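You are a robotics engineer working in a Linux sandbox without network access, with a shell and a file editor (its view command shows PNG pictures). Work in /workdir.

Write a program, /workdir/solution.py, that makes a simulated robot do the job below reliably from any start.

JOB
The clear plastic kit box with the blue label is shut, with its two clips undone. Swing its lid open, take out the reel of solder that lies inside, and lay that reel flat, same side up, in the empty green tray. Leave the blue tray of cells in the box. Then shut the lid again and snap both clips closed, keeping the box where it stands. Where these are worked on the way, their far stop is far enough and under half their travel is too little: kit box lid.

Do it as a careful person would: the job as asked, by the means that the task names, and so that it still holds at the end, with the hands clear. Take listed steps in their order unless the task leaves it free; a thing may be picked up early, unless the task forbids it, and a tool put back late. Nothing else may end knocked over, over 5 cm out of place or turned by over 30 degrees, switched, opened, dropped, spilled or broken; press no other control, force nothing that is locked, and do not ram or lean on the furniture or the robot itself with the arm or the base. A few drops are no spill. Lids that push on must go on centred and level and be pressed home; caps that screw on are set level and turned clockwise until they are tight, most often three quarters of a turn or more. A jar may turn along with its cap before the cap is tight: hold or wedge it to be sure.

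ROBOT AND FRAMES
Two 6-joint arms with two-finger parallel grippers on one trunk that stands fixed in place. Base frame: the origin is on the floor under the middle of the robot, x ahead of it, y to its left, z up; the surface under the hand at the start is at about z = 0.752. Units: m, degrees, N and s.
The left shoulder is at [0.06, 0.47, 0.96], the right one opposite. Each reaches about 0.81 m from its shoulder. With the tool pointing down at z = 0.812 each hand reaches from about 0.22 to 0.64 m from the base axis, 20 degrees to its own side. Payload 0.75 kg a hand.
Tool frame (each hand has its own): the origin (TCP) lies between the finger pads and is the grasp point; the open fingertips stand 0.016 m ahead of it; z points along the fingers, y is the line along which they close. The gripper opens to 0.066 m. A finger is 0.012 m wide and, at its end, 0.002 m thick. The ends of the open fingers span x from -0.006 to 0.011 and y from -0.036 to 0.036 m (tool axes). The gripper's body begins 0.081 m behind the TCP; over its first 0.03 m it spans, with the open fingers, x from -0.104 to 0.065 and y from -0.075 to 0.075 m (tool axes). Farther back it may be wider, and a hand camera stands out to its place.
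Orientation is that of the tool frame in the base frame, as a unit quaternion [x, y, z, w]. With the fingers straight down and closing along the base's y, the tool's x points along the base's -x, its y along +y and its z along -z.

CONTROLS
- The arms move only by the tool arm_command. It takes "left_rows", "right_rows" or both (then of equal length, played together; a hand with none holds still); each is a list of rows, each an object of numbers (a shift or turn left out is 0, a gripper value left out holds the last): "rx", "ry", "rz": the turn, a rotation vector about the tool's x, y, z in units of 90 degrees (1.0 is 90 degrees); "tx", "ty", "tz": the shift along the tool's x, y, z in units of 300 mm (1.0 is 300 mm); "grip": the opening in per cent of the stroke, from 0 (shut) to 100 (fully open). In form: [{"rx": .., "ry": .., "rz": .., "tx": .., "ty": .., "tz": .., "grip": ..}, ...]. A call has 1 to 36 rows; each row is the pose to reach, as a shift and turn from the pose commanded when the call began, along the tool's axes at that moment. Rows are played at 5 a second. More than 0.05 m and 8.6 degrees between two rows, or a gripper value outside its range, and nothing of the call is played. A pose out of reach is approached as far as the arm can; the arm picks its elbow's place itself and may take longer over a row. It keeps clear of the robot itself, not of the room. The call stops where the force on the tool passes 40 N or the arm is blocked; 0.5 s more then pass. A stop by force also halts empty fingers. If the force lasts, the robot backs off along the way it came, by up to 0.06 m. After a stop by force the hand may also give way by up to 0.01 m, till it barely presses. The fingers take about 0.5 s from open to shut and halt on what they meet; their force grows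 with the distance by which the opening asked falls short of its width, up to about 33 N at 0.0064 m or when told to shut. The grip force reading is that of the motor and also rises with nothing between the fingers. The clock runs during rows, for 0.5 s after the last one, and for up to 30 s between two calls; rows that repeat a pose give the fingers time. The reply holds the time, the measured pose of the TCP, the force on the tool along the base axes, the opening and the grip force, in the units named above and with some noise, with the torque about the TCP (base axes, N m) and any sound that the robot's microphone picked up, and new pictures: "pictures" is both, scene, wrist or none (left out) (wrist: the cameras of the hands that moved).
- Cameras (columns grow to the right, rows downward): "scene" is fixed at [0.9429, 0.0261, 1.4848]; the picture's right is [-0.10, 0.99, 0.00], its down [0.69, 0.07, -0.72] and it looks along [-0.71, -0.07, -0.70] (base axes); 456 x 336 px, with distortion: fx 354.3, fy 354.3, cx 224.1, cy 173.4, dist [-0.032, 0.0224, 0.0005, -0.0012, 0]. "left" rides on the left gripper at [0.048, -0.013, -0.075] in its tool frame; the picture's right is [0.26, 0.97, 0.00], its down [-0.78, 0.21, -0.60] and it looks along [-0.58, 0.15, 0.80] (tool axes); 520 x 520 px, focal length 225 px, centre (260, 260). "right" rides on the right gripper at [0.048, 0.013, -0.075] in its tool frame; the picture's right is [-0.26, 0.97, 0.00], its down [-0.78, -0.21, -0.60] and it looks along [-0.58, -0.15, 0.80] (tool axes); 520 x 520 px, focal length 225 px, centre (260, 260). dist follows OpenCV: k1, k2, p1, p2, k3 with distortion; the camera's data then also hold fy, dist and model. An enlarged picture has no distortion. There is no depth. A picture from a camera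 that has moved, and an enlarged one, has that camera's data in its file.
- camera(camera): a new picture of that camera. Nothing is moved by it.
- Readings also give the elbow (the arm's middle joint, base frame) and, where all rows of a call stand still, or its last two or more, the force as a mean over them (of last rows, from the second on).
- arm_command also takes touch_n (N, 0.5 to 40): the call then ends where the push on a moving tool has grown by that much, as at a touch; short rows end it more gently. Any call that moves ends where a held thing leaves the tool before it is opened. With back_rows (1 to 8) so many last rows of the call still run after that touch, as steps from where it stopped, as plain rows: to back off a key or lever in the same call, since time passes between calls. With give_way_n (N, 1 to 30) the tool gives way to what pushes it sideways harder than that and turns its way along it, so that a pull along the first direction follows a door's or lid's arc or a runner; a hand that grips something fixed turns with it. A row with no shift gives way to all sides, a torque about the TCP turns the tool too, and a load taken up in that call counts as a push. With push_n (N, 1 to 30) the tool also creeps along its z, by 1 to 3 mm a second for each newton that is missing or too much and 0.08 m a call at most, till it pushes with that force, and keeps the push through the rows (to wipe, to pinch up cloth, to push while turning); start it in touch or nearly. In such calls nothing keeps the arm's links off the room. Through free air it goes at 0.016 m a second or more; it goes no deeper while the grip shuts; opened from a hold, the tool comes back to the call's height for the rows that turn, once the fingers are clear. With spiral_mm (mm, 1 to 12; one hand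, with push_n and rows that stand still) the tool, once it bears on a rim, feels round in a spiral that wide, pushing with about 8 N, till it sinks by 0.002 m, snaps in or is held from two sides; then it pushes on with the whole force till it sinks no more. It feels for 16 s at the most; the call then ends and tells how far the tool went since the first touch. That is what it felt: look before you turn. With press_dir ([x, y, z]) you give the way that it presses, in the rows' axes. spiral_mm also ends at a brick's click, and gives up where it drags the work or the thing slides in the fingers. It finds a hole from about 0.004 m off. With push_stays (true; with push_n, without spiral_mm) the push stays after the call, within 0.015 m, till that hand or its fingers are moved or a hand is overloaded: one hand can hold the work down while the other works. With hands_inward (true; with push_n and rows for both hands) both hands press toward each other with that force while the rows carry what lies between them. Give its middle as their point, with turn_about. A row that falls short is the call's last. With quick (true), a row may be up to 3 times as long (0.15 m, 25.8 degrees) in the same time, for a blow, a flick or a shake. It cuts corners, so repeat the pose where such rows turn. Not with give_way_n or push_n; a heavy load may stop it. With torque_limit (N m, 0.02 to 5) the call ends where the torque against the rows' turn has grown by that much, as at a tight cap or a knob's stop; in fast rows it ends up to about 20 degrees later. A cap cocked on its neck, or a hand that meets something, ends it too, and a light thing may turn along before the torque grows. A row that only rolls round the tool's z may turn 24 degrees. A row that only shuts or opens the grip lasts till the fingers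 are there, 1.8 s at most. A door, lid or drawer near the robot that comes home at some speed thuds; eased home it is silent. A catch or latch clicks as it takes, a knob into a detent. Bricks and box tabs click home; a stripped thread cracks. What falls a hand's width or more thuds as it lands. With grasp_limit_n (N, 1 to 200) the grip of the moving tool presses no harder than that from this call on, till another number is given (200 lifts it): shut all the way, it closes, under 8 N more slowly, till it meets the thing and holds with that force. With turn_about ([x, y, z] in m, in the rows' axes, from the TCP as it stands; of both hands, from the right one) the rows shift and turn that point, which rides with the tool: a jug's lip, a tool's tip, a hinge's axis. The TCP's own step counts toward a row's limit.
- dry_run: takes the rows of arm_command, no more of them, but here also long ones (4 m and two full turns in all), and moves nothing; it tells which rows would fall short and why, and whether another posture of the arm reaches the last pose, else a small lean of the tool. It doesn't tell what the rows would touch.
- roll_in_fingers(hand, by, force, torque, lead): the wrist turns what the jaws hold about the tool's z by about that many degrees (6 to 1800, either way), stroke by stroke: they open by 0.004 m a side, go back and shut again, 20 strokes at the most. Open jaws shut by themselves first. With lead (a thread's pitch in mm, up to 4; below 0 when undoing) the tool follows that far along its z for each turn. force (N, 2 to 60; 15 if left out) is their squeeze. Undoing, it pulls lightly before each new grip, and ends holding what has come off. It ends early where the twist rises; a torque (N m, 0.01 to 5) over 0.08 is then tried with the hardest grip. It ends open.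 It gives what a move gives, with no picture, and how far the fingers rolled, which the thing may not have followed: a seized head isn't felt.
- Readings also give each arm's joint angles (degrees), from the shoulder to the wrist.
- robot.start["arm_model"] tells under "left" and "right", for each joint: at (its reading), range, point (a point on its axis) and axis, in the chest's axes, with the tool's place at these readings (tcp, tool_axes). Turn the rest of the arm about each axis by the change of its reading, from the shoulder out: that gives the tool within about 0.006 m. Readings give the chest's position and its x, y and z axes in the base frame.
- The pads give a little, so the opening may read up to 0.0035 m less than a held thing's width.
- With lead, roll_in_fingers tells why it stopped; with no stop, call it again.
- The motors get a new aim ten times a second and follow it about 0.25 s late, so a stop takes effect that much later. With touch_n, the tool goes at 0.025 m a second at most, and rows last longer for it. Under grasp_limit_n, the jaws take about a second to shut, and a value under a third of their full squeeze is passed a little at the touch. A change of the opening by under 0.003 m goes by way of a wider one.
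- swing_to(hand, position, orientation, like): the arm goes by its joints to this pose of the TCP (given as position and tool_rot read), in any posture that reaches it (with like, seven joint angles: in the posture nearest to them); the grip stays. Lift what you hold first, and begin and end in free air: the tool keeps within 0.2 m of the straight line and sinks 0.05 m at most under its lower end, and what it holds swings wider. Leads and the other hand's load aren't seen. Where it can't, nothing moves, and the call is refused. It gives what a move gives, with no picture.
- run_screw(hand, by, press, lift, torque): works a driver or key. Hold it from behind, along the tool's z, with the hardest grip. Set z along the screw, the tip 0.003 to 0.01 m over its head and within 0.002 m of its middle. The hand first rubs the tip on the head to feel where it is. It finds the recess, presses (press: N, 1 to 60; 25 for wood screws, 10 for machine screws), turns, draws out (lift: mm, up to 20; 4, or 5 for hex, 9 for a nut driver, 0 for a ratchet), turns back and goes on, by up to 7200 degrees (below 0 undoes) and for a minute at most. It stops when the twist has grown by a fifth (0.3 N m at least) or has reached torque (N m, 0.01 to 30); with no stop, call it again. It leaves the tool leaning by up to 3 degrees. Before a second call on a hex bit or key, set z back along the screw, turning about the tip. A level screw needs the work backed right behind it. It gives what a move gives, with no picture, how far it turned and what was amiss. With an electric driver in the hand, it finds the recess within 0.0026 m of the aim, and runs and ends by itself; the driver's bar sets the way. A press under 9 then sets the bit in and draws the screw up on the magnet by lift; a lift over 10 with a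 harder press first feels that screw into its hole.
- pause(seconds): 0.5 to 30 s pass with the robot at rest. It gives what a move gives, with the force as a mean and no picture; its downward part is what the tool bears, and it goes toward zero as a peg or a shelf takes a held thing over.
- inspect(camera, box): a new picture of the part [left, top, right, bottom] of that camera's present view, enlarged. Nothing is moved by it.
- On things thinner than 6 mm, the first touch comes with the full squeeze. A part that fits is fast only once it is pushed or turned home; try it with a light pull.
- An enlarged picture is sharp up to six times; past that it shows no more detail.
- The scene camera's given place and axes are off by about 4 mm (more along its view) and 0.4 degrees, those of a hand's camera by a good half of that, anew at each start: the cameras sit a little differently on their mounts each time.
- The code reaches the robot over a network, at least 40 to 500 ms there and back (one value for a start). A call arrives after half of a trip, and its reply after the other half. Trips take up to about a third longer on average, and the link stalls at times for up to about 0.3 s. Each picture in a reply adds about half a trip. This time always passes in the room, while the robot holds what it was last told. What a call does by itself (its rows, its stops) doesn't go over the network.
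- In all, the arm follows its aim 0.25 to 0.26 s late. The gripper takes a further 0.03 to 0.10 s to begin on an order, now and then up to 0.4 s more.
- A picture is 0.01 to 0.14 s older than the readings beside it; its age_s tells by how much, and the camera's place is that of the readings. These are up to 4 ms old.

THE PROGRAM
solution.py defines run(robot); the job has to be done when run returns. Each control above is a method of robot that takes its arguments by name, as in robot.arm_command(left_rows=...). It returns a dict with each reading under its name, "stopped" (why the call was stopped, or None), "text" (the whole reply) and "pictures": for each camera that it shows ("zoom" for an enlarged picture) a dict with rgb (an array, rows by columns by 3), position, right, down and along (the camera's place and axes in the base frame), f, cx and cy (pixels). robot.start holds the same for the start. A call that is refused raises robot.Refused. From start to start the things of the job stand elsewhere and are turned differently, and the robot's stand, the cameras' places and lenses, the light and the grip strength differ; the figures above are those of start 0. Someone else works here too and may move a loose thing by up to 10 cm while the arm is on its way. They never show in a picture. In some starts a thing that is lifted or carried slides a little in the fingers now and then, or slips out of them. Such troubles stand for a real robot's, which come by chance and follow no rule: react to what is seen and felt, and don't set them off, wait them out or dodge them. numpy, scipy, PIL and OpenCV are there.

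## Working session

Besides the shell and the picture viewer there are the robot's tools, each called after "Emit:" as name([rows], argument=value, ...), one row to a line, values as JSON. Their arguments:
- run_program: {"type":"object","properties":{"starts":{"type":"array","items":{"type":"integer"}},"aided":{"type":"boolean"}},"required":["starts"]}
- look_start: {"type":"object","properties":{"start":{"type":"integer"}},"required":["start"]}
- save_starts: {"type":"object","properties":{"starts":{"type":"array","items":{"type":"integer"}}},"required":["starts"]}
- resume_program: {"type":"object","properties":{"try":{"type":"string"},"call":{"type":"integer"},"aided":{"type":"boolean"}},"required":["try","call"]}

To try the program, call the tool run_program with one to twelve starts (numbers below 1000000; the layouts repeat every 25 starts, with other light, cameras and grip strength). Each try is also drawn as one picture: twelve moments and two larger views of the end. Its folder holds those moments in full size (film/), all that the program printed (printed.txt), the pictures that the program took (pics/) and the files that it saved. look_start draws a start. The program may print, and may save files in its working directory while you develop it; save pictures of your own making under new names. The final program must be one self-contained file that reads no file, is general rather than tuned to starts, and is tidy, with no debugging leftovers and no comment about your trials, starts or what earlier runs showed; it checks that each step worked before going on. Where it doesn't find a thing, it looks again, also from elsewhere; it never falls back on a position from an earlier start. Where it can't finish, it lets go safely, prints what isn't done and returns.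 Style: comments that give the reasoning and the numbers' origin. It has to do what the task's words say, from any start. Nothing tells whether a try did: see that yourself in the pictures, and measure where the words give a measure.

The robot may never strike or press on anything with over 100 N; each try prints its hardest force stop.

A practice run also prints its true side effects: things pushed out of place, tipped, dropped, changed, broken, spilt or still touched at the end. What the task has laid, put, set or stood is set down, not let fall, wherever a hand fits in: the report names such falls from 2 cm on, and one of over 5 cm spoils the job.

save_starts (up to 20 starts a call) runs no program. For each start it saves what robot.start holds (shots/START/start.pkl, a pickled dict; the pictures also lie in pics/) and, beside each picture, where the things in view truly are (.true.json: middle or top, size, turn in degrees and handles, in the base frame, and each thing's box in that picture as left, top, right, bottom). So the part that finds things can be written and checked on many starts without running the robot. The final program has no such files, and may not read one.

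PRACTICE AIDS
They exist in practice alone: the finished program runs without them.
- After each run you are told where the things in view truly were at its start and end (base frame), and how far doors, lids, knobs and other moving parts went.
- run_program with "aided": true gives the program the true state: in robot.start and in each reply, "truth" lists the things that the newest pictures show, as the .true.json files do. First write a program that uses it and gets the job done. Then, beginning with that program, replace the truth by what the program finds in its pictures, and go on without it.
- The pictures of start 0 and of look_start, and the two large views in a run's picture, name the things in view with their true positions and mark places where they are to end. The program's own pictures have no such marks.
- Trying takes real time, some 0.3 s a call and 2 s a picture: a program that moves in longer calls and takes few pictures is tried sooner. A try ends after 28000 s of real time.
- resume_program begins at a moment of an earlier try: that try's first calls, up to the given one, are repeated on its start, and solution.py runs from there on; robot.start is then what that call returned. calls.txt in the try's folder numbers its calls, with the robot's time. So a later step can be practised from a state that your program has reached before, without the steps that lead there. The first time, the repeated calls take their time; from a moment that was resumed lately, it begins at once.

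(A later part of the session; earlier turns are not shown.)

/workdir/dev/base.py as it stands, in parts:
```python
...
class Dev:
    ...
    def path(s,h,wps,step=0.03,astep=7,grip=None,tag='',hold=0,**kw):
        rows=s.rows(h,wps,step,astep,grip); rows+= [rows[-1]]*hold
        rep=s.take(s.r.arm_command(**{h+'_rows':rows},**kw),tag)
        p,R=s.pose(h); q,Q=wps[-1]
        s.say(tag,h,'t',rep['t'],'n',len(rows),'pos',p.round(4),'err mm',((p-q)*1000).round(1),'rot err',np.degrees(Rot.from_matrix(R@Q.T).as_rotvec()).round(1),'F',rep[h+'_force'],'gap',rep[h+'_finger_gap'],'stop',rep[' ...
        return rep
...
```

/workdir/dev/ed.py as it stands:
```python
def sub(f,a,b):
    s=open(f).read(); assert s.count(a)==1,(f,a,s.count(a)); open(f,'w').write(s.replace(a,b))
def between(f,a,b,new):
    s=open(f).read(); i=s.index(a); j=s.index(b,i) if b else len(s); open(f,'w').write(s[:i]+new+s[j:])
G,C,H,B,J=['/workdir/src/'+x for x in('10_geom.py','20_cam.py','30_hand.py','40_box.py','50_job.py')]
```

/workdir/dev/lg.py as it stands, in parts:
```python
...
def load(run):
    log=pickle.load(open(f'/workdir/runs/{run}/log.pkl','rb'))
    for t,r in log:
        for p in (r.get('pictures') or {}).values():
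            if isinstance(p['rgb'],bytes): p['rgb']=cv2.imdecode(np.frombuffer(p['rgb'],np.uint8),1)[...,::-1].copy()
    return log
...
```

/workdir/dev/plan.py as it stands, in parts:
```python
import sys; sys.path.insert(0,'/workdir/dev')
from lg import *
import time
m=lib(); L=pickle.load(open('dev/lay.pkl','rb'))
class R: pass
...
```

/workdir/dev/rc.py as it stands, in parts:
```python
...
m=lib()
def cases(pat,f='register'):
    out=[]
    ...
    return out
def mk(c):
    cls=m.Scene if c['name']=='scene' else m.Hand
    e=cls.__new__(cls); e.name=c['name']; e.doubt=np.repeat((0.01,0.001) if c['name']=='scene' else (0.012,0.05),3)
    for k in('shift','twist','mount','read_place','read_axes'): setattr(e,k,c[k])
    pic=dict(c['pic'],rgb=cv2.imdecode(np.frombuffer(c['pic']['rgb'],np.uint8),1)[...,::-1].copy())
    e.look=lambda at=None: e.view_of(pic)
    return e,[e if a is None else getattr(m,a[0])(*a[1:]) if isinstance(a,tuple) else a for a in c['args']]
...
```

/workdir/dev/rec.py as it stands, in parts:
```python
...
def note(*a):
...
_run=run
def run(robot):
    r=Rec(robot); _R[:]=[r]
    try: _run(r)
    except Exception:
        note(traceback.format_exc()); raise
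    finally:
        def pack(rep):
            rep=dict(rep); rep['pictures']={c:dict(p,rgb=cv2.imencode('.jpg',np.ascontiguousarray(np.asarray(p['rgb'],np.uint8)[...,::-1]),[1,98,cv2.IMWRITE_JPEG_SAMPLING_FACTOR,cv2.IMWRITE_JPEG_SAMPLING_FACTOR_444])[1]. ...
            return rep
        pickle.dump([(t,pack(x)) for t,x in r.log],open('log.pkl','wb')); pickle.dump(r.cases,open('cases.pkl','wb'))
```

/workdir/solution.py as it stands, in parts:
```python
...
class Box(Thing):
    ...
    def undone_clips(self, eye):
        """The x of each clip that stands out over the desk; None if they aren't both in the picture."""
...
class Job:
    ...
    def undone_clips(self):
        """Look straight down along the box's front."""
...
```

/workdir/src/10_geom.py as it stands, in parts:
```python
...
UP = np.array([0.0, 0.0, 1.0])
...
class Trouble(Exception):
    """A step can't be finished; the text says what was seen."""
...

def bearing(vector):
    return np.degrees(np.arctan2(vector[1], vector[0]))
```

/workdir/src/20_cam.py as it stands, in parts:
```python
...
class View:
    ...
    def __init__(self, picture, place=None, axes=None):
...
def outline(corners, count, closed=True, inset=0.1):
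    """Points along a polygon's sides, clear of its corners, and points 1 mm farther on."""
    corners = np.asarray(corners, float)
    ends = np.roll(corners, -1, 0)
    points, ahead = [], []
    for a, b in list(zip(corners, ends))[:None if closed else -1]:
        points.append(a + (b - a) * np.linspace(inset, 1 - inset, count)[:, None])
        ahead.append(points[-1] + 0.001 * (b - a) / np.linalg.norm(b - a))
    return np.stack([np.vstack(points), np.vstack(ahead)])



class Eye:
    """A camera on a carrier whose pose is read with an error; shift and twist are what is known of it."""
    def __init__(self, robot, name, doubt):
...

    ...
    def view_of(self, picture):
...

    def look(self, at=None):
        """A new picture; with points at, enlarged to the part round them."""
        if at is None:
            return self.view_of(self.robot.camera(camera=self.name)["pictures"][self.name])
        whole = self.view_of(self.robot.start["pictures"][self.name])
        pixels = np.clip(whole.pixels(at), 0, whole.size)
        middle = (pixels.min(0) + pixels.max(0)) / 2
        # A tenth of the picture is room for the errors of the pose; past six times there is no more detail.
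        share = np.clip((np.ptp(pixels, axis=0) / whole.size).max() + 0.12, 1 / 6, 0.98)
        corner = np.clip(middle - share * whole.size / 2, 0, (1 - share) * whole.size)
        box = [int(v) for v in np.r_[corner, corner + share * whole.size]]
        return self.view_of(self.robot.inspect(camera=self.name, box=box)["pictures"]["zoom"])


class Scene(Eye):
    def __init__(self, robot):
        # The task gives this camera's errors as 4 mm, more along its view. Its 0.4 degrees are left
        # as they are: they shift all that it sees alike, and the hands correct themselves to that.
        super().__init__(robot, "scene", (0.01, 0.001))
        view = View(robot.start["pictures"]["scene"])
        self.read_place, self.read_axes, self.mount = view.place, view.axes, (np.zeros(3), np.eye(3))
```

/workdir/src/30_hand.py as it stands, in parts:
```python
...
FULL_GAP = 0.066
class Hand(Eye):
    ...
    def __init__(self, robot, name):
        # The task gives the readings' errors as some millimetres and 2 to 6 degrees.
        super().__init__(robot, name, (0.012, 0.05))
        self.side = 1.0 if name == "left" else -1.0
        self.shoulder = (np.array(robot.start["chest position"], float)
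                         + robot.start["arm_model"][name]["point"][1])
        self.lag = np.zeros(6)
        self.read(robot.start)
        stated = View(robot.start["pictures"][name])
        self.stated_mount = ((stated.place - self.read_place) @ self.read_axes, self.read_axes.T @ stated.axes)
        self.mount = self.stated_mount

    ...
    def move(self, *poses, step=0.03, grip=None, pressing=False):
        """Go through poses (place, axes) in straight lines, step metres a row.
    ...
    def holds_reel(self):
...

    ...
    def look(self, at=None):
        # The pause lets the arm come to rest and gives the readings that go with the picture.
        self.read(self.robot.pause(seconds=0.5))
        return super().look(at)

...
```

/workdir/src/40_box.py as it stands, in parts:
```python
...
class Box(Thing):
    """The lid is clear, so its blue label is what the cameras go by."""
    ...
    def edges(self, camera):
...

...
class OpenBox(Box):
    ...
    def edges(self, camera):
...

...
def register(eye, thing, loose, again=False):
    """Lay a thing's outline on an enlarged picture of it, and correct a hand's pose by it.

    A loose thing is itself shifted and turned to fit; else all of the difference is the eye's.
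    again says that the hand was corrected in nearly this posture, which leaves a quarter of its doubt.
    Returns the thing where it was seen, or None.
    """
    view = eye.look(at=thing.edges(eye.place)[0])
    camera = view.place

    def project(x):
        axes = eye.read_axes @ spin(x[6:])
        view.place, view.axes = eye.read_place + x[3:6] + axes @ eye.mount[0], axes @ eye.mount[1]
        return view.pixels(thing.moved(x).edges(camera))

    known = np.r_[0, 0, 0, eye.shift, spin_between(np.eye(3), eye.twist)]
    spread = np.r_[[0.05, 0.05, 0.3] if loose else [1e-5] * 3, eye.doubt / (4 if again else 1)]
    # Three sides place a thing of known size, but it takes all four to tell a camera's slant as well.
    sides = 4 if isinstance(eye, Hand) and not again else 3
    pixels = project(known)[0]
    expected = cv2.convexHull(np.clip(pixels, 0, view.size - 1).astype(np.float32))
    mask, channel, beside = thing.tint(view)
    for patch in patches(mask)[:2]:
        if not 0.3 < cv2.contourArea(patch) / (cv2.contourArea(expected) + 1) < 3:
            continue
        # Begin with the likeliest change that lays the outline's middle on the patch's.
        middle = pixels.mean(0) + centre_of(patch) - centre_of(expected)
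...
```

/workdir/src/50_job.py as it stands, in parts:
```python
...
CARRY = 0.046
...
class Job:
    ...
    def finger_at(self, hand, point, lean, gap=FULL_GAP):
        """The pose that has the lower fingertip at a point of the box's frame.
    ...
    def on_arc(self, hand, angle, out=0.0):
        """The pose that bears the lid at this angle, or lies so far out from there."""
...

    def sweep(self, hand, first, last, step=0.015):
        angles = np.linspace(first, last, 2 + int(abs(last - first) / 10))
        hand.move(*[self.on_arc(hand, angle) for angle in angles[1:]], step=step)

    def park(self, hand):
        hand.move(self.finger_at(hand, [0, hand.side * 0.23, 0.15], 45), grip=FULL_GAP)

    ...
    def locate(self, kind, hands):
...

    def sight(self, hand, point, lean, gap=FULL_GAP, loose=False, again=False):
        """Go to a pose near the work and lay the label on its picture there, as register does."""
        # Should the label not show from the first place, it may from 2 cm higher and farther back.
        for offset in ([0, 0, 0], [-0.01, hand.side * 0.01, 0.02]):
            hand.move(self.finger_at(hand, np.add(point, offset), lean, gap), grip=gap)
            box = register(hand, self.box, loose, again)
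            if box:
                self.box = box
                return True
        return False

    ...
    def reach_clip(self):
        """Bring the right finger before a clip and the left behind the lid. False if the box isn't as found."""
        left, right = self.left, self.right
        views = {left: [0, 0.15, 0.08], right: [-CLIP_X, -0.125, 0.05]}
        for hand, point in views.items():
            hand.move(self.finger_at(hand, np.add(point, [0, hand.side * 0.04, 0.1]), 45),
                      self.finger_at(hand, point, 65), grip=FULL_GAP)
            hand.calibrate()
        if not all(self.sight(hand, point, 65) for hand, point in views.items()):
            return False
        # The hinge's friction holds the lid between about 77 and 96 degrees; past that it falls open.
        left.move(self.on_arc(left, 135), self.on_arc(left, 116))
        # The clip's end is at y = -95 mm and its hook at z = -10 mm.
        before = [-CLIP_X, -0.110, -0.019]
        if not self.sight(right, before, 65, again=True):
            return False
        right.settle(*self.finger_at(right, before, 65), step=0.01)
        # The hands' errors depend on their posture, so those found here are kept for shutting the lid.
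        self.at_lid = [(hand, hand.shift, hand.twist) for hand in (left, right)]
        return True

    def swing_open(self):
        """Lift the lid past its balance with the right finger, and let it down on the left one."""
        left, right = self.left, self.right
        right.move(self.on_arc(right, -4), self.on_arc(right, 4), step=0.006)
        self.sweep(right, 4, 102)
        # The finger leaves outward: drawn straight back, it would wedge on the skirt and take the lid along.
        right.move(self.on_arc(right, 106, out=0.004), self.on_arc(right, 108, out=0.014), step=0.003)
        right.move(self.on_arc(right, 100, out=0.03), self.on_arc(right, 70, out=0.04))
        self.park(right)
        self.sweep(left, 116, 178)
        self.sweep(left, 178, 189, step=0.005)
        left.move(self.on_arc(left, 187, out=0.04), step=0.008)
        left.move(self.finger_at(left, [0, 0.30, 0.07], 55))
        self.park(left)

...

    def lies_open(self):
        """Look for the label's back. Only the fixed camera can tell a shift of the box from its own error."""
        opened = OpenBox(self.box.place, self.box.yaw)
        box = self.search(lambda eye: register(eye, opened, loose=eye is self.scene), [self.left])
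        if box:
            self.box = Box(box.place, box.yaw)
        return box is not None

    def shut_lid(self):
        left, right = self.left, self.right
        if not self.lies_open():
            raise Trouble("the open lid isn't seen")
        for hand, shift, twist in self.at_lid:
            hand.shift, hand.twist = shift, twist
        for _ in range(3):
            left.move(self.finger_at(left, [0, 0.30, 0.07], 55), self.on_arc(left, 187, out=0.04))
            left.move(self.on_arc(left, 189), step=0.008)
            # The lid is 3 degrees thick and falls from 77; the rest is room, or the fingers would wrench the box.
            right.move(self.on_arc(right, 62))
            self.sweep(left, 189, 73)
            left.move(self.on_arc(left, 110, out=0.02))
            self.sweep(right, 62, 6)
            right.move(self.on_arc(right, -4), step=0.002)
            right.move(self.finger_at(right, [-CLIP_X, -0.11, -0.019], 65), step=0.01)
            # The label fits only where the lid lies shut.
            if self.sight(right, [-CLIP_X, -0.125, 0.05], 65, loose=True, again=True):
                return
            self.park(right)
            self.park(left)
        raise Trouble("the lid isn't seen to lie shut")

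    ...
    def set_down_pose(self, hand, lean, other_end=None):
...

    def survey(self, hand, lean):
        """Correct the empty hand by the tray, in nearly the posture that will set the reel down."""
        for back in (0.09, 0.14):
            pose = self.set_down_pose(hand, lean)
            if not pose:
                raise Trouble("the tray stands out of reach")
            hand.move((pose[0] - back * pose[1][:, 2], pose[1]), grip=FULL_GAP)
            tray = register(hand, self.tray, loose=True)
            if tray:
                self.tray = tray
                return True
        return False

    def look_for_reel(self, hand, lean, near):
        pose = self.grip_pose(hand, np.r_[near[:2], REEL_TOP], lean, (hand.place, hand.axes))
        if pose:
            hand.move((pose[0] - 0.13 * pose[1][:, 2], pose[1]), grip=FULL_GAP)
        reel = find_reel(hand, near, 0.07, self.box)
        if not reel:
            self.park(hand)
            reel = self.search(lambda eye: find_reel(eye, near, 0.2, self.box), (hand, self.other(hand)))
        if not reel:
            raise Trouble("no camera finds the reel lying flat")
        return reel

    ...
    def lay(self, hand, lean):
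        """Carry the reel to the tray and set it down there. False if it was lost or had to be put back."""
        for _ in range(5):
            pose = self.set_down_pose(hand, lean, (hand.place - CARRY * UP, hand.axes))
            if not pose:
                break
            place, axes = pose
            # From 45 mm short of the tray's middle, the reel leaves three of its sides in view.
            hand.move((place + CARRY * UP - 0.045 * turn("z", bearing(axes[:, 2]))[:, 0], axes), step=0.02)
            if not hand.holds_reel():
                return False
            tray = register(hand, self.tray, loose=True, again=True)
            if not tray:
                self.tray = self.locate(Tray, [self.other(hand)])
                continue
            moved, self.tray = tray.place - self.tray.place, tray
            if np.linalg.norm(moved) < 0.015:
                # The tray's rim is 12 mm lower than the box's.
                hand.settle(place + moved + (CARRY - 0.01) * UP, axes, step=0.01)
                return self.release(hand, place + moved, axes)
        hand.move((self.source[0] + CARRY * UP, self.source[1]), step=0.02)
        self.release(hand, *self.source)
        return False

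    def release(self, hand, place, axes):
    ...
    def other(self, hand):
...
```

View /workdir/dev/w.png

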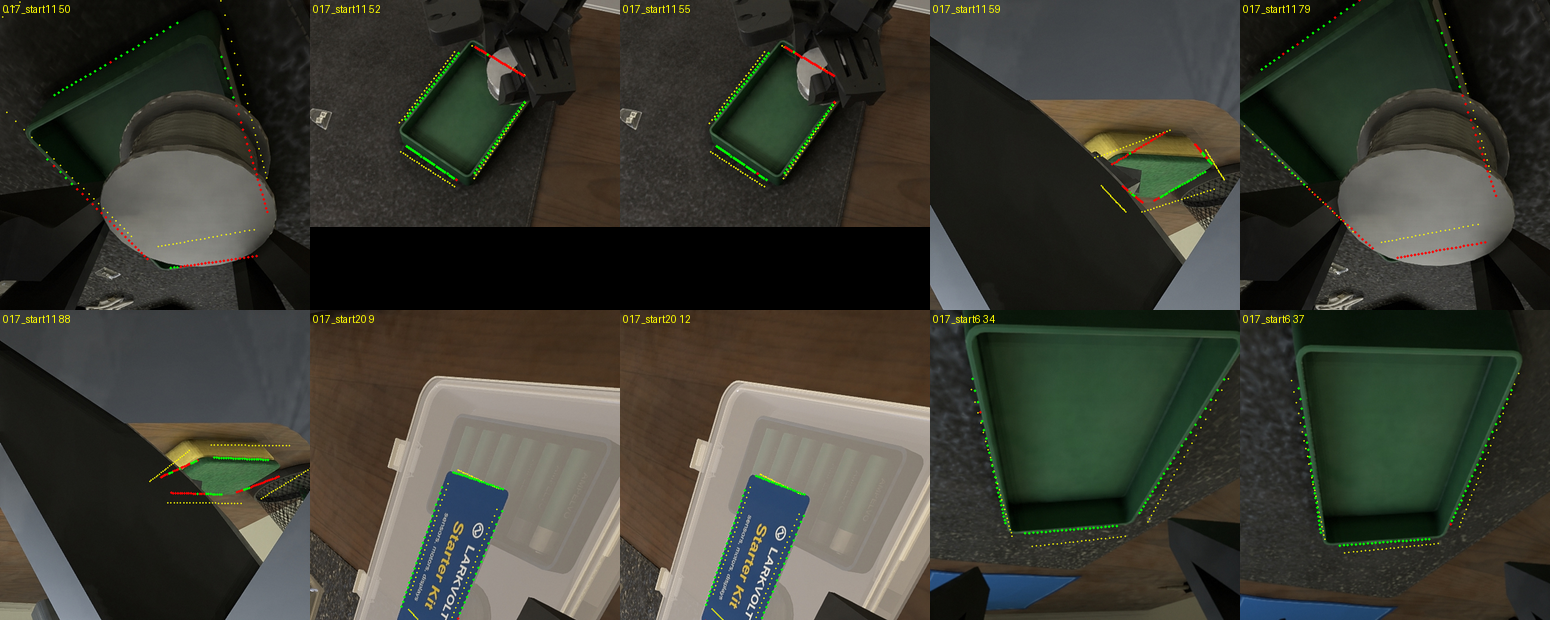

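```bash
cd /workdir; cat > dev/x2.py <<'EOF'
import sys; sys.path.insert(0,'/workdir/dev')
from ed import *
sub(C,'''    def look(self, at=None):
        """A new picture; with points at, enlarged to the part round them."""''','''    def look(self, at=None, room=0.12):
        """A new picture; with points at, enlarged to the part round them.

        room is the share of the whole picture that is added for the errors of the pose.
        """''')
sub(C,'''        # A tenth of the picture is room for the errors of the pose; past six times there is no more detail.
        share = np.clip((np.ptp(pixels, axis=0) / whole.size).max() + 0.12, 1 / 6, 0.98)''','''        # Past six times there is no more detail.
        share = np.clip((np.ptp(pixels, axis=0) / whole.size).max() + room, 1 / 6, 0.98)''')
sub(C,'''np.vstack(ahead)])



class Eye''','''np.vstack(ahead)])


class Eye''')
sub(C,'''"scene", (0.01, 0.001))''','''"scene", (0.015, 0.001))''')
sub(H,'''    def look(self, at=None):''','''    def look(self, at=None, room=0.12):''')
sub(H,'''super().look(at)''','''super().look(at, room)''')
sub(H,'''        # The task gives the readings' errors as some millimetres and 2 to 6 degrees.
        super().__init__(robot, name, (0.012, 0.05))''','''        # The task gives the readings' errors as some millimetres and 2 to 6 degrees. The scene
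        # camera's own error, about a centimetre at the desk, adds to the shift.
        super().__init__(robot, name, (0.015, 0.05))''')
sub(B,'''    view = eye.look(at=thing.edges(eye.place)[0])
    camera''','''    unsure = isinstance(eye, Hand) and not again
    # Twice a hand's doubt, seen from 15 cm, is a sixth of its picture to either side.
    view = eye.look(at=thing.edges(eye.place)[0], room=0.33 if unsure else 0.12)
    camera''')
sub(B,'''sides = 4 if isinstance(eye, Hand) and not again else 3''','''sides = 4 if unsure else 3''')
sub(J,'''    def sight(self, hand''','''    def has_moved(self, thing):
        """A hand can't tell a shift of a thing from its own error, but the fixed camera can, to 2 mm."""
        now = register(self.scene, thing, loose=True)
        return now is not None and np.linalg.norm(now.place - thing.place) > 0.008

    def sight(self, hand''')
sub(J,'''        if not all(self.sight(hand, point, 65) for hand, point in views.items()):''','''        if not all(self.sight(hand, point, 65) for hand, point in views.items()) or self.has_moved(self.box):''')
between(J,'''    def survey(''','''    def look_for_reel''','''    def survey(self, hand, lean):
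        """Correct the empty hand by the tray, in nearly the posture that will set the reel down."""
        pose = self.set_down_pose(hand, lean)
        if not pose:
            raise Trouble("the tray stands out of reach")
        place, axes = pose
        # The camera looks 36 degrees farther ahead than the fingers point: stand short, to see the near wall.
        for back, short in ((0.09, 0.035), (0.13, 0.06)):
            hand.move((place - back * axes[:, 2] - short * ahead_of(axes), axes), grip=FULL_GAP)
            if register(hand, self.tray, loose=False):
                return not self.has_moved(self.tray)
        return False

''')
sub(G,'''def bearing(vector):
    return np.degrees(np.arctan2(vector[1], vector[0]))
''','''def ahead_of(axes):
    """The level direction toward which a tool leans."""
    return np.r_[axes[:2, 2], 0] / np.linalg.norm(axes[:2, 2])
''')
between(J,'''            # From 45 mm short of the tray's middle''','''            moved, self.tray''','''            # From 45 mm short of its middle, three sides of the tray mostly show past the reel.
            hand.move((place + CARRY * UP - 0.045 * ahead_of(axes), axes), step=0.02)
            tray = register(hand, self.tray, loose=True, again=True) or register(self.scene, self.tray, loose=True)
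            if not hand.holds_reel():
                return False
            if not tray:
                self.tray = self.locate(Tray, [self.other(hand)])
                continue
''')
sub(J,'''        hand.move((self.source[0] + CARRY * UP, self.source[1]), step=0.02)
        self.release(hand, *self.source)
        return False
''','''        self.put_back(hand)
        return False

    def put_back(self, hand):
        place, axes = self.source
        hand.move((np.r_[hand.place[:2], place[2] + CARRY], hand.axes), (place + CARRY * UP, axes), step=0.02)
        self.release(hand, place, axes)
''')
between(J,'''    def sweep(''','''    def park''','''    def sweep(self, hand, first, last, step=0.015, out=0.0):
        angles = np.linspace(first, last, 2 + int(abs(last - first) / 10))
        hand.move(*[self.on_arc(hand, angle, out) for angle in angles[1:]], step=step)

''')
between(J,'''    def swing_open(''','''    def lies_open''','''    def lift_lid(self):
        """Lift the lid past its balance with the right finger, so that it comes to lie on the left one."""
        right = self.right
        right.move(self.on_arc(right, -4), self.on_arc(right, 4), step=0.006)
        self.sweep(right, 4, 102)
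        # The finger leaves outward: drawn straight back, it would wedge on the skirt and take the lid along.
        right.move(self.on_arc(right, 106, out=0.004), self.on_arc(right, 108, out=0.014), step=0.003)
        right.move(self.on_arc(right, 100, out=0.03), self.on_arc(right, 70, out=0.04))

    def tip_lid(self):
        """Push a lid that was left standing over onto the left finger, by the edge of its skirt."""
        left, right = self.left, self.right
        self.recall_hands()
        left.move(self.on_arc(left, 135), self.on_arc(left, 116))
        right.move(self.on_arc(right, 55), self.on_arc(right, 62, out=-0.012))
        self.sweep(right, 62, 101, step=0.008, out=-0.012)
        self.sweep(right, 101, 62, out=-0.012)

    def lower_lid(self):
        """Let the lid down backward on the left finger, and see whether it lies open."""
        left = self.left
        self.park(self.right)
        self.sweep(left, 116, 178)
        self.sweep(left, 178, 189, step=0.005)
        left.move(self.on_arc(left, 187, out=0.04), step=0.008)
        left.move(self.finger_at(left, [0, 0.30, 0.07], 55))
        self.park(left)
        return self.lies_open()

    def open_lid(self):
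        left, right = self.left, self.right
        for _ in range(4):
            self.box = self.locate(Box, (left, right))
            if not self.reach_clip():
                for hand in (right, left):
                    hand.move((hand.place + [0, hand.side * 0.03, 0.06], hand.axes))
                    self.park(hand)
                continue
            self.lift_lid()
            if self.lower_lid():
                return
            # A lid that slipped off the finger has either fallen shut again or stands upright.
            if not register(self.scene, self.box, loose=True):
                self.tip_lid()
                if self.lower_lid():
                    return
        raise Trouble("the lid isn't seen to lie open")

    def recall_hands(self):
        for hand, shift, twist in self.at_lid:
            hand.shift, hand.twist = shift, twist

''')
sub(J,'''        for hand, shift, twist in self.at_lid:
            hand.shift, hand.twist = shift, twist
        for _ in range(3):''','''        self.recall_hands()
        for _ in range(3):''')
between(J,'''

def run(robot):''',None,'''
    # -- giving up

    def let_go(self, hand):
        """Put the reel back if it is held, draw the fingers out along their own line, and park."""
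        if hand.holds_reel() and self.source:
            self.put_back(hand)
        if self.box:
            hand.move((hand.place - 0.05 * hand.axes[:, 2], hand.axes), step=0.01)
            self.park(hand)


def run(robot):
    job = Job(robot)
    steps = [("open the lid", job.open_lid), ("lay the reel in the tray", job.move_reel),
             ("shut the lid", job.shut_lid), ("snap the clips", job.snap_clips)]
    try:
        while steps:
            steps[0][1]()
            steps.pop(0)
    except (Trouble, robot.Refused) as why:
        print(f"Stopped: {why}. Not done: {', '.join(name for name, _ in steps)}.")
        for hand in (job.right, job.left):
            try:
                job.let_go(hand)
            except (Trouble, robot.Refused) as why:
                print(f"The {hand.name} hand stays where it is: {why}.")
''')
sub('/workdir/dev/rc.py','''(0.01,0.001) if c['name']=='scene' else (0.012,0.05)''','''(0.015,0.001) if c['name']=='scene' else (0.015,0.05)''')
sub('/workdir/dev/rc.py','''e.look=lambda at=None:''','''e.look=lambda at=None,room=0:''')
EOF
python3 dev/x2.py; grep -n "bearing" src/*.py; sed -i 's/m.bearing(\([^)]*\))/np.degrees(np.arctan2(\1[1],\1[0]))/g' dev/plan.py
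cat > dev/x3.py <<'EOF'
import sys; sys.path.insert(0,'/workdir/dev')
from rc import *
# does the shut label fit on the blue tray of cells when the lid is open?
for c in cases('017*'):
    if c['name']=='scene' and 'lies_open' in c['tag']:
        log=load(c['run']); 
        P=[r['pictures']['scene'] for t,r in log if 'scene' in (r.get('pictures') or {}) and r.get('_call',(0,))[0]>=c['n']][0]
        e,a=mk(c); e.look=lambda at=None,room=0: e.view_of(P)
        fe=m.fit_edges; info=[]
        def spy(project,start,spread,st,steady=None):
            x,h=fe(project,start,spread,st,steady); info.append((h.reshape(4,-1).mean(1).round(2),((x-steady)/spread).round(1))); return x,h
        m.fit_edges=spy
        print(c['run'],c['n'],m.register(e,m.Box(a[1].place,a[1].yaw),True),info); m.fit_edges=fe
EOF
python3 dev/x3.py; python3 dev/rc.py '017*' | cut -c1-150
```

```text
017_start11 28 None []
017_start11 124 <m.Box object at 0x7fccf78102f0> [(array([1., 1., 1., 1.]), array([-0.2, -0. , -0. ,  0. ,  0. ,  0.8,  0.2,  0.1, -0. ]))]
017_start18 28 None []
017_start18 66 <m.Box object at 0x7fccf78103b0> [(array([1., 1., 1., 1.]), array([ 0.1,  0. , -0. , -0. , -0. , -0.2,  0.1,  0.1, -0.1]))]
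017_start2 29 None []
017_start2 64 <m.Box object at 0x7fccf78123f0> [(array([1., 1., 1., 1.]), array([ 0. , -0. , -0. , -0. ,  0. , -0. ,  0.1,  0. , -0. ]))]
017_start6 28 None []
017_start11 50 left move_reel/lay/register/look/look None [0.17 0.17 0.21 1.  ] [-0.1 -0.1 -0.  -0.   0.   0.4  1.3  1.5 -0.6]
017_start11 52 scene y/locate/search/find/register/look OK [1.   0.96 1.   0.04] [-0.4 -0.2 -0.1  0.1  0.1  2.8  0.1 -0.   0. ]
017_start11 55 scene y/locate/search/find/register/look OK [1.   0.96 1.   0.04] [-0.4 -0.2 -0.1  0.1  0.1  2.8  0.1 -0.   0. ]
017_start11 59 right ate/search/find/register/look/look None [0.12 0.83 0.46 0.04] [ 1.5  3.8  0.1 -0.4 -1.1 -0.5 -3.7  1.5  1. ]
017_start11 79 left move_reel/lay/register/look/look None [0.33 0.   0.29 0.67] [-0.3 -0.1  0.1 -0.   0.   0.7  0.3  0.3 -0.1]
017_start11 88 right ate/search/find/register/look/look None [1.   0.29 0.38 0.17] [ 3.4  5.2 -0.1 -1.  -1.6  0.2  0.8 -3.  -0.7]
017_start20 9 left <genexpr>/sight/register/look/look None [1.   0.   0.75 1.  ] [ 0.   0.   0.  -1.1 -2.3 -0.3 -0.9  3.2 -0.8]
017_start20 12 left <genexpr>/sight/register/look/look None [1.   0.   0.75 1.  ] [ 0.   0.   0.  -1.1 -2.2 -0.4 -1.1  3.2 -0.8]
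017_start6 34 right ove_reel/survey/register/look/look None [0.96 1.   1.   0.  ] [-0.2 -0.1 -0.1  0.   0.   0.3  0.3 -1.2 -0.3]
017_start6 37 right ove_reel/survey/register/look/look None [1.   1.   0.96 0.  ] [-0.2 -0.1 -0.1  0.   0.   0.2  0.3 -1.1 -0.3]
```

```bash
cd /workdir; cat > dev/hook1.py <<'EOF'
_sc=Job.snap_clips
def _sc2(self):
    self.park(self.left); note('UNDONE TEST',self.undone_clips()); self.park(self.right); _sc(self)
Job.snap_clips=_sc2
EOF
cat src/*.py dev/rec.py dev/hook1.py > solution.py; python3 -m pyflakes solution.py 2>/dev/null | head
```

```text
(no output)
```

Emit:
run_program(starts=[6,20,11,4,7,10], aided=true)

```text
start 6: the program ran to its end; ended at 164 s after 115 calls; force stops 0; side effects: none; picture: runs/018_start6/film.png
truly, at the start (base frame, m): kit box lid middle [0.324, -0.042, 0.791], turned to -0.0 degrees (shut 0.0, open 186.0); reel of solder middle [0.36, -0.05, 0.766], turned -90.0 degrees; parts tray top [0.618, -0.05, 0.754], turned -151.0 degrees; left kit box clip middle [0.277, -0.133, 0.786], turned to 80.0 degrees (shut 0.0, open 80.0); fresh alkaline cell middle [0.275, -0.008, 0.761], turned 0.0 degrees; fresh alkaline cell middle [0.275, -0.025, 0.761], turned 0.0 degrees; yellow wire reel middle [0.33, 0.1, 0.763], turned -90.0 degrees; fresh alkaline cell middle [0.275, -0.042, 0.761], turned 0.0 degrees; clear kit box middle [0.325, -0.042, 0.769], turned 0.0 degrees; fresh alkaline cell middle [0.275, -0.059, 0.761], turned 0.0 degrees; tray of fresh cells middle [0.275, -0.05, 0.76], turned 0.0 degrees; fresh alkaline cell middle [0.275, -0.076, 0.761], turned 0.0 degrees; fresh alkaline cell middle [0.275, -0.093, 0.761], turned 0.0 degrees; sealed controller board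 pack middle [0.486, -0.309, 0.76], turned 0.0 degrees; ultrasonic sensor middle [0.496, -0.359, 0.759], turned -103.0 degrees; sealed character display pack middle [0.429, -0.415, 0.761], turned 0.0 degrees
truly, at the end (base frame, m): kit box lid middle [0.323, -0.043, 0.791], turned to -0.0 degrees (shut 0.0, open 186.0); reel of solder middle [0.616, -0.05, 0.767], turned -137.0 degrees; parts tray top [0.618, -0.05, 0.754], turned -151.0 degrees; right kit box clip middle [0.371, -0.127, 0.781], turned to 0.0 degrees (shut 0.0, open 80.0); left kit box clip middle [0.277, -0.127, 0.779], turned to 0.0 degrees (shut 0.0, open 80.0); yellow wire reel middle [0.33, 0.1, 0.763], turned -90.0 degrees; sealed controller board pack middle [0.486, -0.309, 0.76], turned 0.0 degrees; fresh alkaline cell middle [0.274, -0.095, 0.761], turned 0.0 degrees; sealed character display pack middle [0.429, -0.415, 0.761], turned 0.0 degrees; fresh alkaline cell middle [0.274, -0.078, 0.761], turned 0.0 degrees; fresh alkaline cell middle [0.273, -0.009, 0.761], turned 0.0 degrees; ultrasonic sensor middle [0.496, -0.359, 0.759], turned -103.0 degrees; fresh alkaline cell middle [0.274, -0.061, 0.761], turned 0.0 degrees; fresh alkaline cell middle [0.273, -0.026, 0.761], turned 0.0 degrees; clear kit box middle [0.324, -0.043, 0.769], turned 0.0 degrees; sealed diode pack middle [0.503, -0.399, 0.758], turned 0.0 degrees
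truly, parts that move: kit box lid turns from 0 (shut) to 186 (open) degrees: -0 at the start, -0 to 181.5 on the way, -0 at the end; left kit box clip turns from 0 (shut) to 80 (open) degrees: 80 at the start, 0 to 80 on the way, 0 at the end; right kit box clip turns from 0 (shut) to 80 (open) degrees: 80 at the start, 0 to 80 on the way, 0 at the end; ctrl key slides from 0 (shut) to 4 (open) mm: -0 at the start, -0 to -0 on the way, -0 at the end; fn key slides from 0 (shut) to 4 (open) mm: -0 at the start, -0 to -0 on the way, -0 at the end; alt key slides from 0 (shut) to 4 (open) mm: -0 at the start, -0 to -0 on the way, -0 at the end; shift key slides from 0 (shut) to 4 (open) mm: -0 at the start, -0 to -0 on the way, -0 at the end; z key slides from 0 (shut) to 4 (open) mm: -0 at the start, -0 to -0 on the way, -0 at the end

start 20: the program ran to its end; ended at 120 s after 95 calls; force stops 0; side effects: none; picture: runs/018_start20/film.png
truly, at the start (base frame, m): kit box lid middle [0.324, 0.108, 0.791], turned to -0.0 degrees (shut 0.0, open 186.0); reel of solder middle [0.36, 0.1, 0.766], turned -90.0 degrees; parts tray top [0.663, 0.127, 0.754], turned -29.0 degrees; right kit box clip middle [0.372, 0.017, 0.787], turned to 80.0 degrees (shut 0.0, open 80.0); fresh alkaline cell middle [0.275, 0.057, 0.761], turned 0.0 degrees; fresh alkaline cell middle [0.275, 0.074, 0.761], turned 0.0 degrees; fresh alkaline cell middle [0.275, 0.091, 0.761], turned 0.0 degrees; fresh alkaline cell middle [0.275, 0.108, 0.761], turned 0.0 degrees; clear kit box middle [0.325, 0.109, 0.769], turned 0.0 degrees; tray of fresh cells middle [0.275, 0.1, 0.76], turned 0.0 degrees; fresh alkaline cell middle [0.275, 0.125, 0.761], turned 0.0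 degrees; fresh alkaline cell middle [0.275, 0.142, 0.761], turned 0.0 degrees; yellow wire reel middle [0.33, 0.25, 0.763], turned -90.0 degrees; sealed controller board pack middle [0.486, -0.159, 0.76], turned 0.0 degrees; sealed character display pack middle [0.429, -0.264, 0.761], turned 0.0 degrees; ultrasonic sensor middle [0.496, -0.209, 0.759], turned -103.0 degrees
truly, at the end (base frame, m): kit box lid middle [0.325, 0.274, 0.777], turned to 181.5 degrees (shut 0.0, open 186.0); reel of solder middle [0.36, 0.1, 0.766], turned -90.0 degrees; parts tray top [0.663, 0.127, 0.754], turned -29.0 degrees; yellow wire reel middle [0.33, 0.25, 0.763], turned -90.0 degrees; sealed controller board pack middle [0.486, -0.159, 0.76], turned 0.0 degrees; fresh alkaline cell middle [0.275, 0.058, 0.761], turned 0.0 degrees; sealed character display pack middle [0.429, -0.264, 0.761], turned 0.0 degrees; fresh alkaline cell middle [0.275, 0.143, 0.761], turned 0.0 degrees; fresh alkaline cell middle [0.275, 0.075, 0.761], turned 0.0 degrees; ultrasonic sensor middle [0.496, -0.209, 0.759], turned -103.0 degrees; fresh alkaline cell middle [0.275, 0.126, 0.761], turned 0.0 degrees; sealed diode pack middle [0.503, -0.249, 0.758], turned 0.0 degrees; fresh alkaline cell middle [0.275, 0.092, 0.761], turned 0.0 degrees; clear kit box middle [0.325, 0.109, 0.769], turned 0.0 degrees; fresh alkaline cell middle [0.275, 0.109, 0.761], turned 0.0 degrees; tray of fresh cells middle [0.275, 0.1, 0.76], turned 0.0 degrees
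truly, parts that move: kit box lid turns from 0 (shut) to 186 (open) degrees: -0 at the start, -0 to 181.5 on the way, 181.5 at the end; right kit box clip turns from 0 (shut) to 80 (open) degrees: 80 at the start, 80 to 80 on the way, 80 at the end; left kit box clip turns from 0 (shut) to 80 (open) degrees: 80 at the start, 80 to 80 on the way, 80 at the end; ctrl key slides from 0 (shut) to 4 (open) mm: -0 at the start, -0 to -0 on the way, -0 at the end; fn key slides from 0 (shut) to 4 (open) mm: -0 at the start, -0 to -0 on the way, -0 at the end; shift key slides from 0 (shut) to 4 (open) mm: -0 at the start, -0 to -0 on the way, -0 at the end; caps key slides from 0 (shut) to 4 (open) mm: -0 at the start, -0 to -0 on the way, -0 at the end; alt key slides from 0 (shut) to 4 (open) mm: -0 at the start, -0 to -0 on the way, -0 at the end
Stopped: the reel isn't seen to lie flat in the tray. Not done: lay the reel in the tray, shut the lid, snap the clips.

start 11: the program ran to its end; ended at 170 s after 117 calls; force stops 0; side effects: none; picture: runs/018_start11/film.png
truly, at the start (base frame, m): kit box lid middle [0.324, 0.108, 0.791], turned to -0.0 degrees (shut 0.0, open 186.0); reel of solder middle [0.36, 0.1, 0.766], turned -90.0 degrees; parts tray top [0.561, 0.154, 0.754], turned 159.0 degrees; right kit box clip middle [0.372, 0.017, 0.787], turned to 80.0 degrees (shut 0.0, open 80.0); left kit box clip middle [0.278, 0.017, 0.786], turned to 80.0 degrees (shut 0.0, open 80.0); yellow wire reel middle [0.33, 0.25, 0.763], turned -90.0 degrees; fresh alkaline cell middle [0.275, 0.057, 0.761], turned 0.0 degrees; fresh alkaline cell middle [0.275, 0.074, 0.761], turned 0.0 degrees; fresh alkaline cell middle [0.275, 0.091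, 0.761], turned 0.0 degrees; fresh alkaline cell middle [0.275, 0.108, 0.761], turned 0.0 degrees; clear kit box middle [0.325, 0.109, 0.769], turned 0.0 degrees; tray of fresh cells middle [0.275, 0.1, 0.76], turned 0.0 degrees; fresh alkaline cell middle [0.275, 0.125, 0.761], turned 0.0 degrees; fresh alkaline cell middle [0.275, 0.142, 0.761], turned 0.0 degrees; parts tray middle [0.561, 0.154, 0.764], turned 159.0 degrees; sealed controller board pack middle [0.486, -0.159, 0.76], turned 0.0 degrees
truly, at the end (base frame, m): kit box lid middle [0.327, 0.107, 0.791], turned to -0.0 degrees (shut 0.0, open 186.0); reel of solder middle [0.557, 0.144, 0.767], turned -48.0 degrees; parts tray top [0.555, 0.149, 0.754], turned 159.0 degrees; right kit box clip middle [0.377, 0.024, 0.781], turned to -0.0 degrees (shut 0.0, open 80.0); left kit box clip middle [0.283, 0.021, 0.779], turned to 0.0 degrees (shut 0.0, open 80.0); yellow wire reel middle [0.33, 0.25, 0.763], turned -90.0 degrees; sealed controller board pack middle [0.486, -0.159, 0.76], turned 0.0 degrees; fresh alkaline cell middle [0.279, 0.053, 0.761], turned 2.0 degrees; fresh alkaline cell middle [0.276, 0.138, 0.761], turned 2.0 degrees; fresh alkaline cell middle [0.278, 0.07, 0.761], turned 2.0 degrees; sealed character display pack middle [0.429, -0.264, 0.761], turned 0.0 degrees; fresh alkaline cell middle [0.276, 0.121, 0.761], turned 2.0 degrees; ultrasonic sensor middle [0.496, -0.209, 0.759], turned -103.0 degrees; fresh alkaline cell middle [0.278, 0.087, 0.761], turned 2.0 degrees; clear kit box middle [0.328, 0.107, 0.769], turned 2.0 degrees; fresh alkaline cell middle [0.277, 0.104, 0.761], turned 2.0 degrees
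truly, parts that move: kit box lid turns from 0 (shut) to 186 (open) degrees: -0 at the start, -0 to 181.5 on the way, -0 at the end; right kit box clip turns from 0 (shut) to 80 (open) degrees: 80 at the start, -0 to 80 on the way, -0 at the end; left kit box clip turns from 0 (shut) to 80 (open) degrees: 80 at the start, 0 to 80 on the way, 0 at the end; ctrl key slides from 0 (shut) to 4 (open) mm: -0 at the start, -0 to -0 on the way, -0 at the end; fn key slides from 0 (shut) to 4 (open) mm: -0 at the start, -0 to -0 on the way, -0 at the end; shift key slides from 0 (shut) to 4 (open) mm: -0 at the start, -0 to -0 on the way, -0 at the end; caps key slides from 0 (shut) to 4 (open) mm: -0 at the start, -0 to -0 on the way, -0 at the end; alt key slides from 0 (shut) to 4 (open) mm: -0 at the start, -0 to -0 on the way, -0 at the end

start 4: the program ran to its end; ended at 213 s after 124 calls; force stops 0; side effects: none; picture: runs/018_start4/film.png
truly, at the start (base frame, m): kit box lid middle [0.324, 0.108, 0.791], turned to -0.0 degrees (shut 0.0, open 186.0); reel of solder middle [0.36, 0.1, 0.766], turned -90.0 degrees; parts tray top [0.609, 0.189, 0.754], turned -80.0 degrees; right kit box clip middle [0.372, 0.017, 0.787], turned to 80.0 degrees (shut 0.0, open 80.0); left kit box clip middle [0.278, 0.017, 0.786], turned to 80.0 degrees (shut 0.0, open 80.0); fresh alkaline cell middle [0.275, 0.057, 0.761], turned 0.0 degrees; fresh alkaline cell middle [0.275, 0.074, 0.761], turned 0.0 degrees; clear kit box middle [0.325, 0.108, 0.769], turned 0.0 degrees; sealed controller board pack middle [0.486, -0.159, 0.76], turned 0.0 degrees; fresh alkaline cell middle [0.275, 0.091, 0.761], turned 0.0 degrees; tray of fresh cells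 middle [0.275, 0.1, 0.76], turned 0.0 degrees; fresh alkaline cell middle [0.275, 0.108, 0.761], turned 0.0 degrees; fresh alkaline cell middle [0.275, 0.125, 0.761], turned 0.0 degrees; ultrasonic sensor middle [0.496, -0.209, 0.759], turned -103.0 degrees; fresh alkaline cell middle [0.275, 0.142, 0.761], turned 0.0 degrees; sealed character display pack middle [0.429, -0.265, 0.761], turned 0.0 degrees
truly, at the end (base frame, m): kit box lid middle [0.329, 0.1, 0.791], turned to -0.0 degrees (shut 0.0, open 186.0); reel of solder middle [0.605, 0.179, 0.767], turned -97.0 degrees; parts tray top [0.609, 0.189, 0.754], turned -80.0 degrees; right kit box clip middle [0.377, 0.017, 0.781], turned to -0.0 degrees (shut 0.0, open 80.0); left kit box clip middle [0.283, 0.015, 0.779], turned to 0.0 degrees (shut 0.0, open 80.0); yellow wire reel middle [0.33, 0.25, 0.763], turned -90.0 degrees; sealed controller board pack middle [0.486, -0.159, 0.76], turned 0.0 degrees; fresh alkaline cell middle [0.28, 0.049, 0.761], turned 1.0 degrees; sealed character display pack middle [0.429, -0.265, 0.761], turned 0.0 degrees; fresh alkaline cell middle [0.28, 0.066, 0.761], turned 1.0 degrees; ultrasonic sensor middle [0.496, -0.209, 0.759], turned -103.0 degrees; fresh alkaline cell middle [0.28, 0.083, 0.761], turned 1.0 degrees; fresh alkaline cell middle [0.279, 0.134, 0.761], turned 1.0 degrees; sealed diode pack middle [0.503, -0.249, 0.758], turned 0.0 degrees; clear kit box middle [0.33, 0.1, 0.769], turned 1.0 degrees; tray of fresh cells middle [0.28, 0.091, 0.76], turned 1.0 degrees
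truly, parts that move: kit box lid turns from 0 (shut) to 186 (open) degrees: -0 at the start, -0 to 181.5 on the way, -0 at the end; right kit box clip turns from 0 (shut) to 80 (open) degrees: 80 at the start, -0 to 80 on the way, -0 at the end; left kit box clip turns from 0 (shut) to 80 (open) degrees: 80 at the start, 0 to 80 on the way, 0 at the end; ctrl key slides from 0 (shut) to 4 (open) mm: -0 at the start, -0 to -0 on the way, -0 at the end; shift key slides from 0 (shut) to 4 (open) mm: -0 at the start, -0 to -0 on the way, -0 at the end; fn key slides from 0 (shut) to 4 (open) mm: -0 at the start, -0 to -0 on the way, -0 at the end; caps key slides from 0 (shut) to 4 (open) mm: -0 at the start, -0 to -0 on the way, -0 at the end; tab key slides from 0 (shut) to 4 (open) mm: -0 at the start, -0 to -0 on the way, -0 at the end

start 7: the program ran to its end; ended at 201 s after 116 calls; force stops 0; side effects: none; picture: runs/018_start7/film.png
truly, at the start (base frame, m): kit box lid middle [0.374, -0.042, 0.791], turned to -0.0 degrees (shut 0.0, open 186.0); reel of solder middle [0.41, -0.05, 0.766], turned -90.0 degrees; parts tray top [0.593, -0.028, 0.754], turned 131.0 degrees; right kit box clip middle [0.422, -0.133, 0.787], turned to 80.0 degrees (shut 0.0, open 80.0); left kit box clip middle [0.328, -0.133, 0.786], turned to 80.0 degrees (shut 0.0, open 80.0); yellow wire reel middle [0.38, 0.1, 0.763], turned -90.0 degrees; sealed character display pack middle [0.479, -0.414, 0.761], turned 0.0 degrees; fresh alkaline cell middle [0.325, -0.008, 0.761], turned 0.0 degrees; sealed controller board pack middle [0.536, -0.309, 0.76], turned 0.0 degrees; ultrasonic sensor middle [0.546, -0.359, 0.759], turned -103.0 degrees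; fresh alkaline cell middle [0.325, -0.025, 0.761], turned 0.0 degrees; sealed diode pack middle [0.553, -0.399, 0.758], turned 0.0 degrees; fresh alkaline cell middle [0.325, -0.042, 0.761], turned 0.0 degrees; clear kit box middle [0.375, -0.041, 0.769], turned 0.0 degrees; fresh alkaline cell middle [0.325, -0.059, 0.761], turned 0.0 degrees; tray of fresh cells middle [0.325, -0.05, 0.76], turned 0.0 degrees
truly, at the end (base frame, m): kit box lid middle [0.375, -0.042, 0.791], turned to -0.0 degrees (shut 0.0, open 186.0); reel of solder middle [0.594, -0.029, 0.767], turned -76.0 degrees; parts tray top [0.593, -0.028, 0.754], turned 131.0 degrees; right kit box clip middle [0.423, -0.126, 0.781], turned to -0.0 degrees (shut 0.0, open 80.0); left kit box clip middle [0.329, -0.127, 0.779], turned to -0.0 degrees (shut 0.0, open 80.0); yellow wire reel middle [0.38, 0.1, 0.763], turned -90.0 degrees; sealed controller board pack middle [0.536, -0.309, 0.76], turned 0.0 degrees; fresh alkaline cell middle [0.325, -0.094, 0.761], turned 1.0 degrees; sealed character display pack middle [0.479, -0.414, 0.761], turned 0.0 degrees; fresh alkaline cell middle [0.325, -0.077, 0.761], turned 1.0 degrees; ultrasonic sensor middle [0.546, -0.359, 0.759], turned -103.0 degrees; fresh alkaline cell middle [0.324, -0.008, 0.761], turned 1.0 degrees; fresh alkaline cell middle [0.325, -0.06, 0.761], turned 1.0 degrees; sealed diode pack middle [0.553, -0.399, 0.758], turned 0.0 degrees; clear kit box middle [0.375, -0.042, 0.769], turned 1.0 degrees; fresh alkaline cell middle [0.325, -0.026, 0.761], turned 1.0 degrees
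truly, parts that move: kit box lid turns from 0 (shut) to 186 (open) degrees: -0 at the start, -0 to 181.5 on the way, -0 at the end; right kit box clip turns from 0 (shut) to 80 (open) degrees: 80 at the start, -0 to 80 on the way, -0 at the end; left kit box clip turns from 0 (shut) to 80 (open) degrees: 80 at the start, -0 to 80 on the way, -0 at the end; ctrl key slides from 0 (shut) to 4 (open) mm: -0 at the start, -0 to -0 on the way, -0 at the end; fn key slides from 0 (shut) to 4 (open) mm: -0 at the start, -0 to -0 on the way, -0 at the end; shift key slides from 0 (shut) to 4 (open) mm: -0 at the start, -0 to -0 on the way, -0 at the end; alt key slides from 0 (shut) to 4 (open) mm: -0 at the start, -0 to -0 on the way, -0 at the end; caps key slides from 0 (shut) to 4 (open) mm: -0 at the start, -0 to -0 on the way, -0 at the end

start 10: the program ran to its end; ended at 177 s after 120 calls; force stops 0; side effects: none; picture: runs/018_start10/film.png
truly, at the start (base frame, m): kit box lid middle [0.374, 0.008, 0.791], turned to -0.0 degrees (shut 0.0, open 186.0); reel of solder middle [0.41, 0.0, 0.766], turned -90.0 degrees; parts tray top [0.571, 0.001, 0.754], turned -48.0 degrees; right kit box clip middle [0.422, -0.083, 0.787], turned to 80.0 degrees (shut 0.0, open 80.0); left kit box clip middle [0.328, -0.083, 0.786], turned to 80.0 degrees (shut 0.0, open 80.0); fresh alkaline cell middle [0.325, 0.042, 0.761], turned 0.0 degrees; fresh alkaline cell middle [0.325, 0.025, 0.761], turned 0.0 degrees; yellow wire reel middle [0.38, 0.15, 0.763], turned -90.0 degrees; clear kit box middle [0.375, 0.009, 0.769], turned 0.0 degrees; fresh alkaline cell middle [0.325, 0.008, 0.761], turned 0.0 degrees; fresh alkaline cell middle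 [0.325, -0.009, 0.761], turned 0.0 degrees; tray of fresh cells middle [0.325, 0.0, 0.76], turned 0.0 degrees; fresh alkaline cell middle [0.325, -0.026, 0.761], turned 0.0 degrees; fresh alkaline cell middle [0.325, -0.043, 0.761], turned 0.0 degrees; sealed controller board pack middle [0.536, -0.259, 0.76], turned 0.0 degrees; sealed character display pack middle [0.479, -0.364, 0.761], turned 0.0 degrees
truly, at the end (base frame, m): kit box lid middle [0.377, 0.006, 0.791], turned to -0.0 degrees (shut 0.0, open 186.0); reel of solder middle [0.57, 0.001, 0.767], turned -65.0 degrees; parts tray top [0.571, 0.001, 0.754], turned -48.0 degrees; right kit box clip middle [0.426, -0.077, 0.781], turned to -0.0 degrees (shut 0.0, open 80.0); left kit box clip middle [0.332, -0.08, 0.779], turned to 0.0 degrees (shut 0.0, open 80.0); yellow wire reel middle [0.38, 0.15, 0.763], turned -90.0 degrees; fresh alkaline cell middle [0.328, -0.048, 0.761], turned 2.0 degrees; sealed controller board pack middle [0.536, -0.259, 0.76], turned 0.0 degrees; fresh alkaline cell middle [0.328, -0.031, 0.761], turned 2.0 degrees; sealed character display pack middle [0.479, -0.364, 0.761], turned 0.0 degrees; fresh alkaline cell middle [0.326, 0.037, 0.761], turned 2.0 degrees; fresh alkaline cell middle [0.327, -0.014, 0.761], turned 2.0 degrees; ultrasonic sensor middle [0.546, -0.309, 0.759], turned -103.0 degrees; fresh alkaline cell middle [0.326, 0.02, 0.761], turned 2.0 degrees; clear kit box middle [0.377, 0.006, 0.769], turned 2.0 degrees; tray of fresh cells middle [0.327, -0.005, 0.76], turned 2.0 degrees
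truly, parts that move: kit box lid turns from 0 (shut) to 186 (open) degrees: -0 at the start, -0 to 181.4 on the way, -0 at the end; right kit box clip turns from 0 (shut) to 80 (open) degrees: 80 at the start, -0 to 80 on the way, -0 at the end; left kit box clip turns from 0 (shut) to 80 (open) degrees: 80 at the start, 0 to 80 on the way, 0 at the end; ctrl key slides from 0 (shut) to 4 (open) mm: -0 at the start, -0 to -0 on the way, -0 at the end; fn key slides from 0 (shut) to 4 (open) mm: -0 at the start, -0 to -0 on the way, -0 at the end; shift key slides from 0 (shut) to 4 (open) mm: -0 at the start, -0 to -0 on the way, -0 at the end; alt key slides from 0 (shut) to 4 (open) mm: -0 at the start, -0 to -0 on the way, -0 at the end
```

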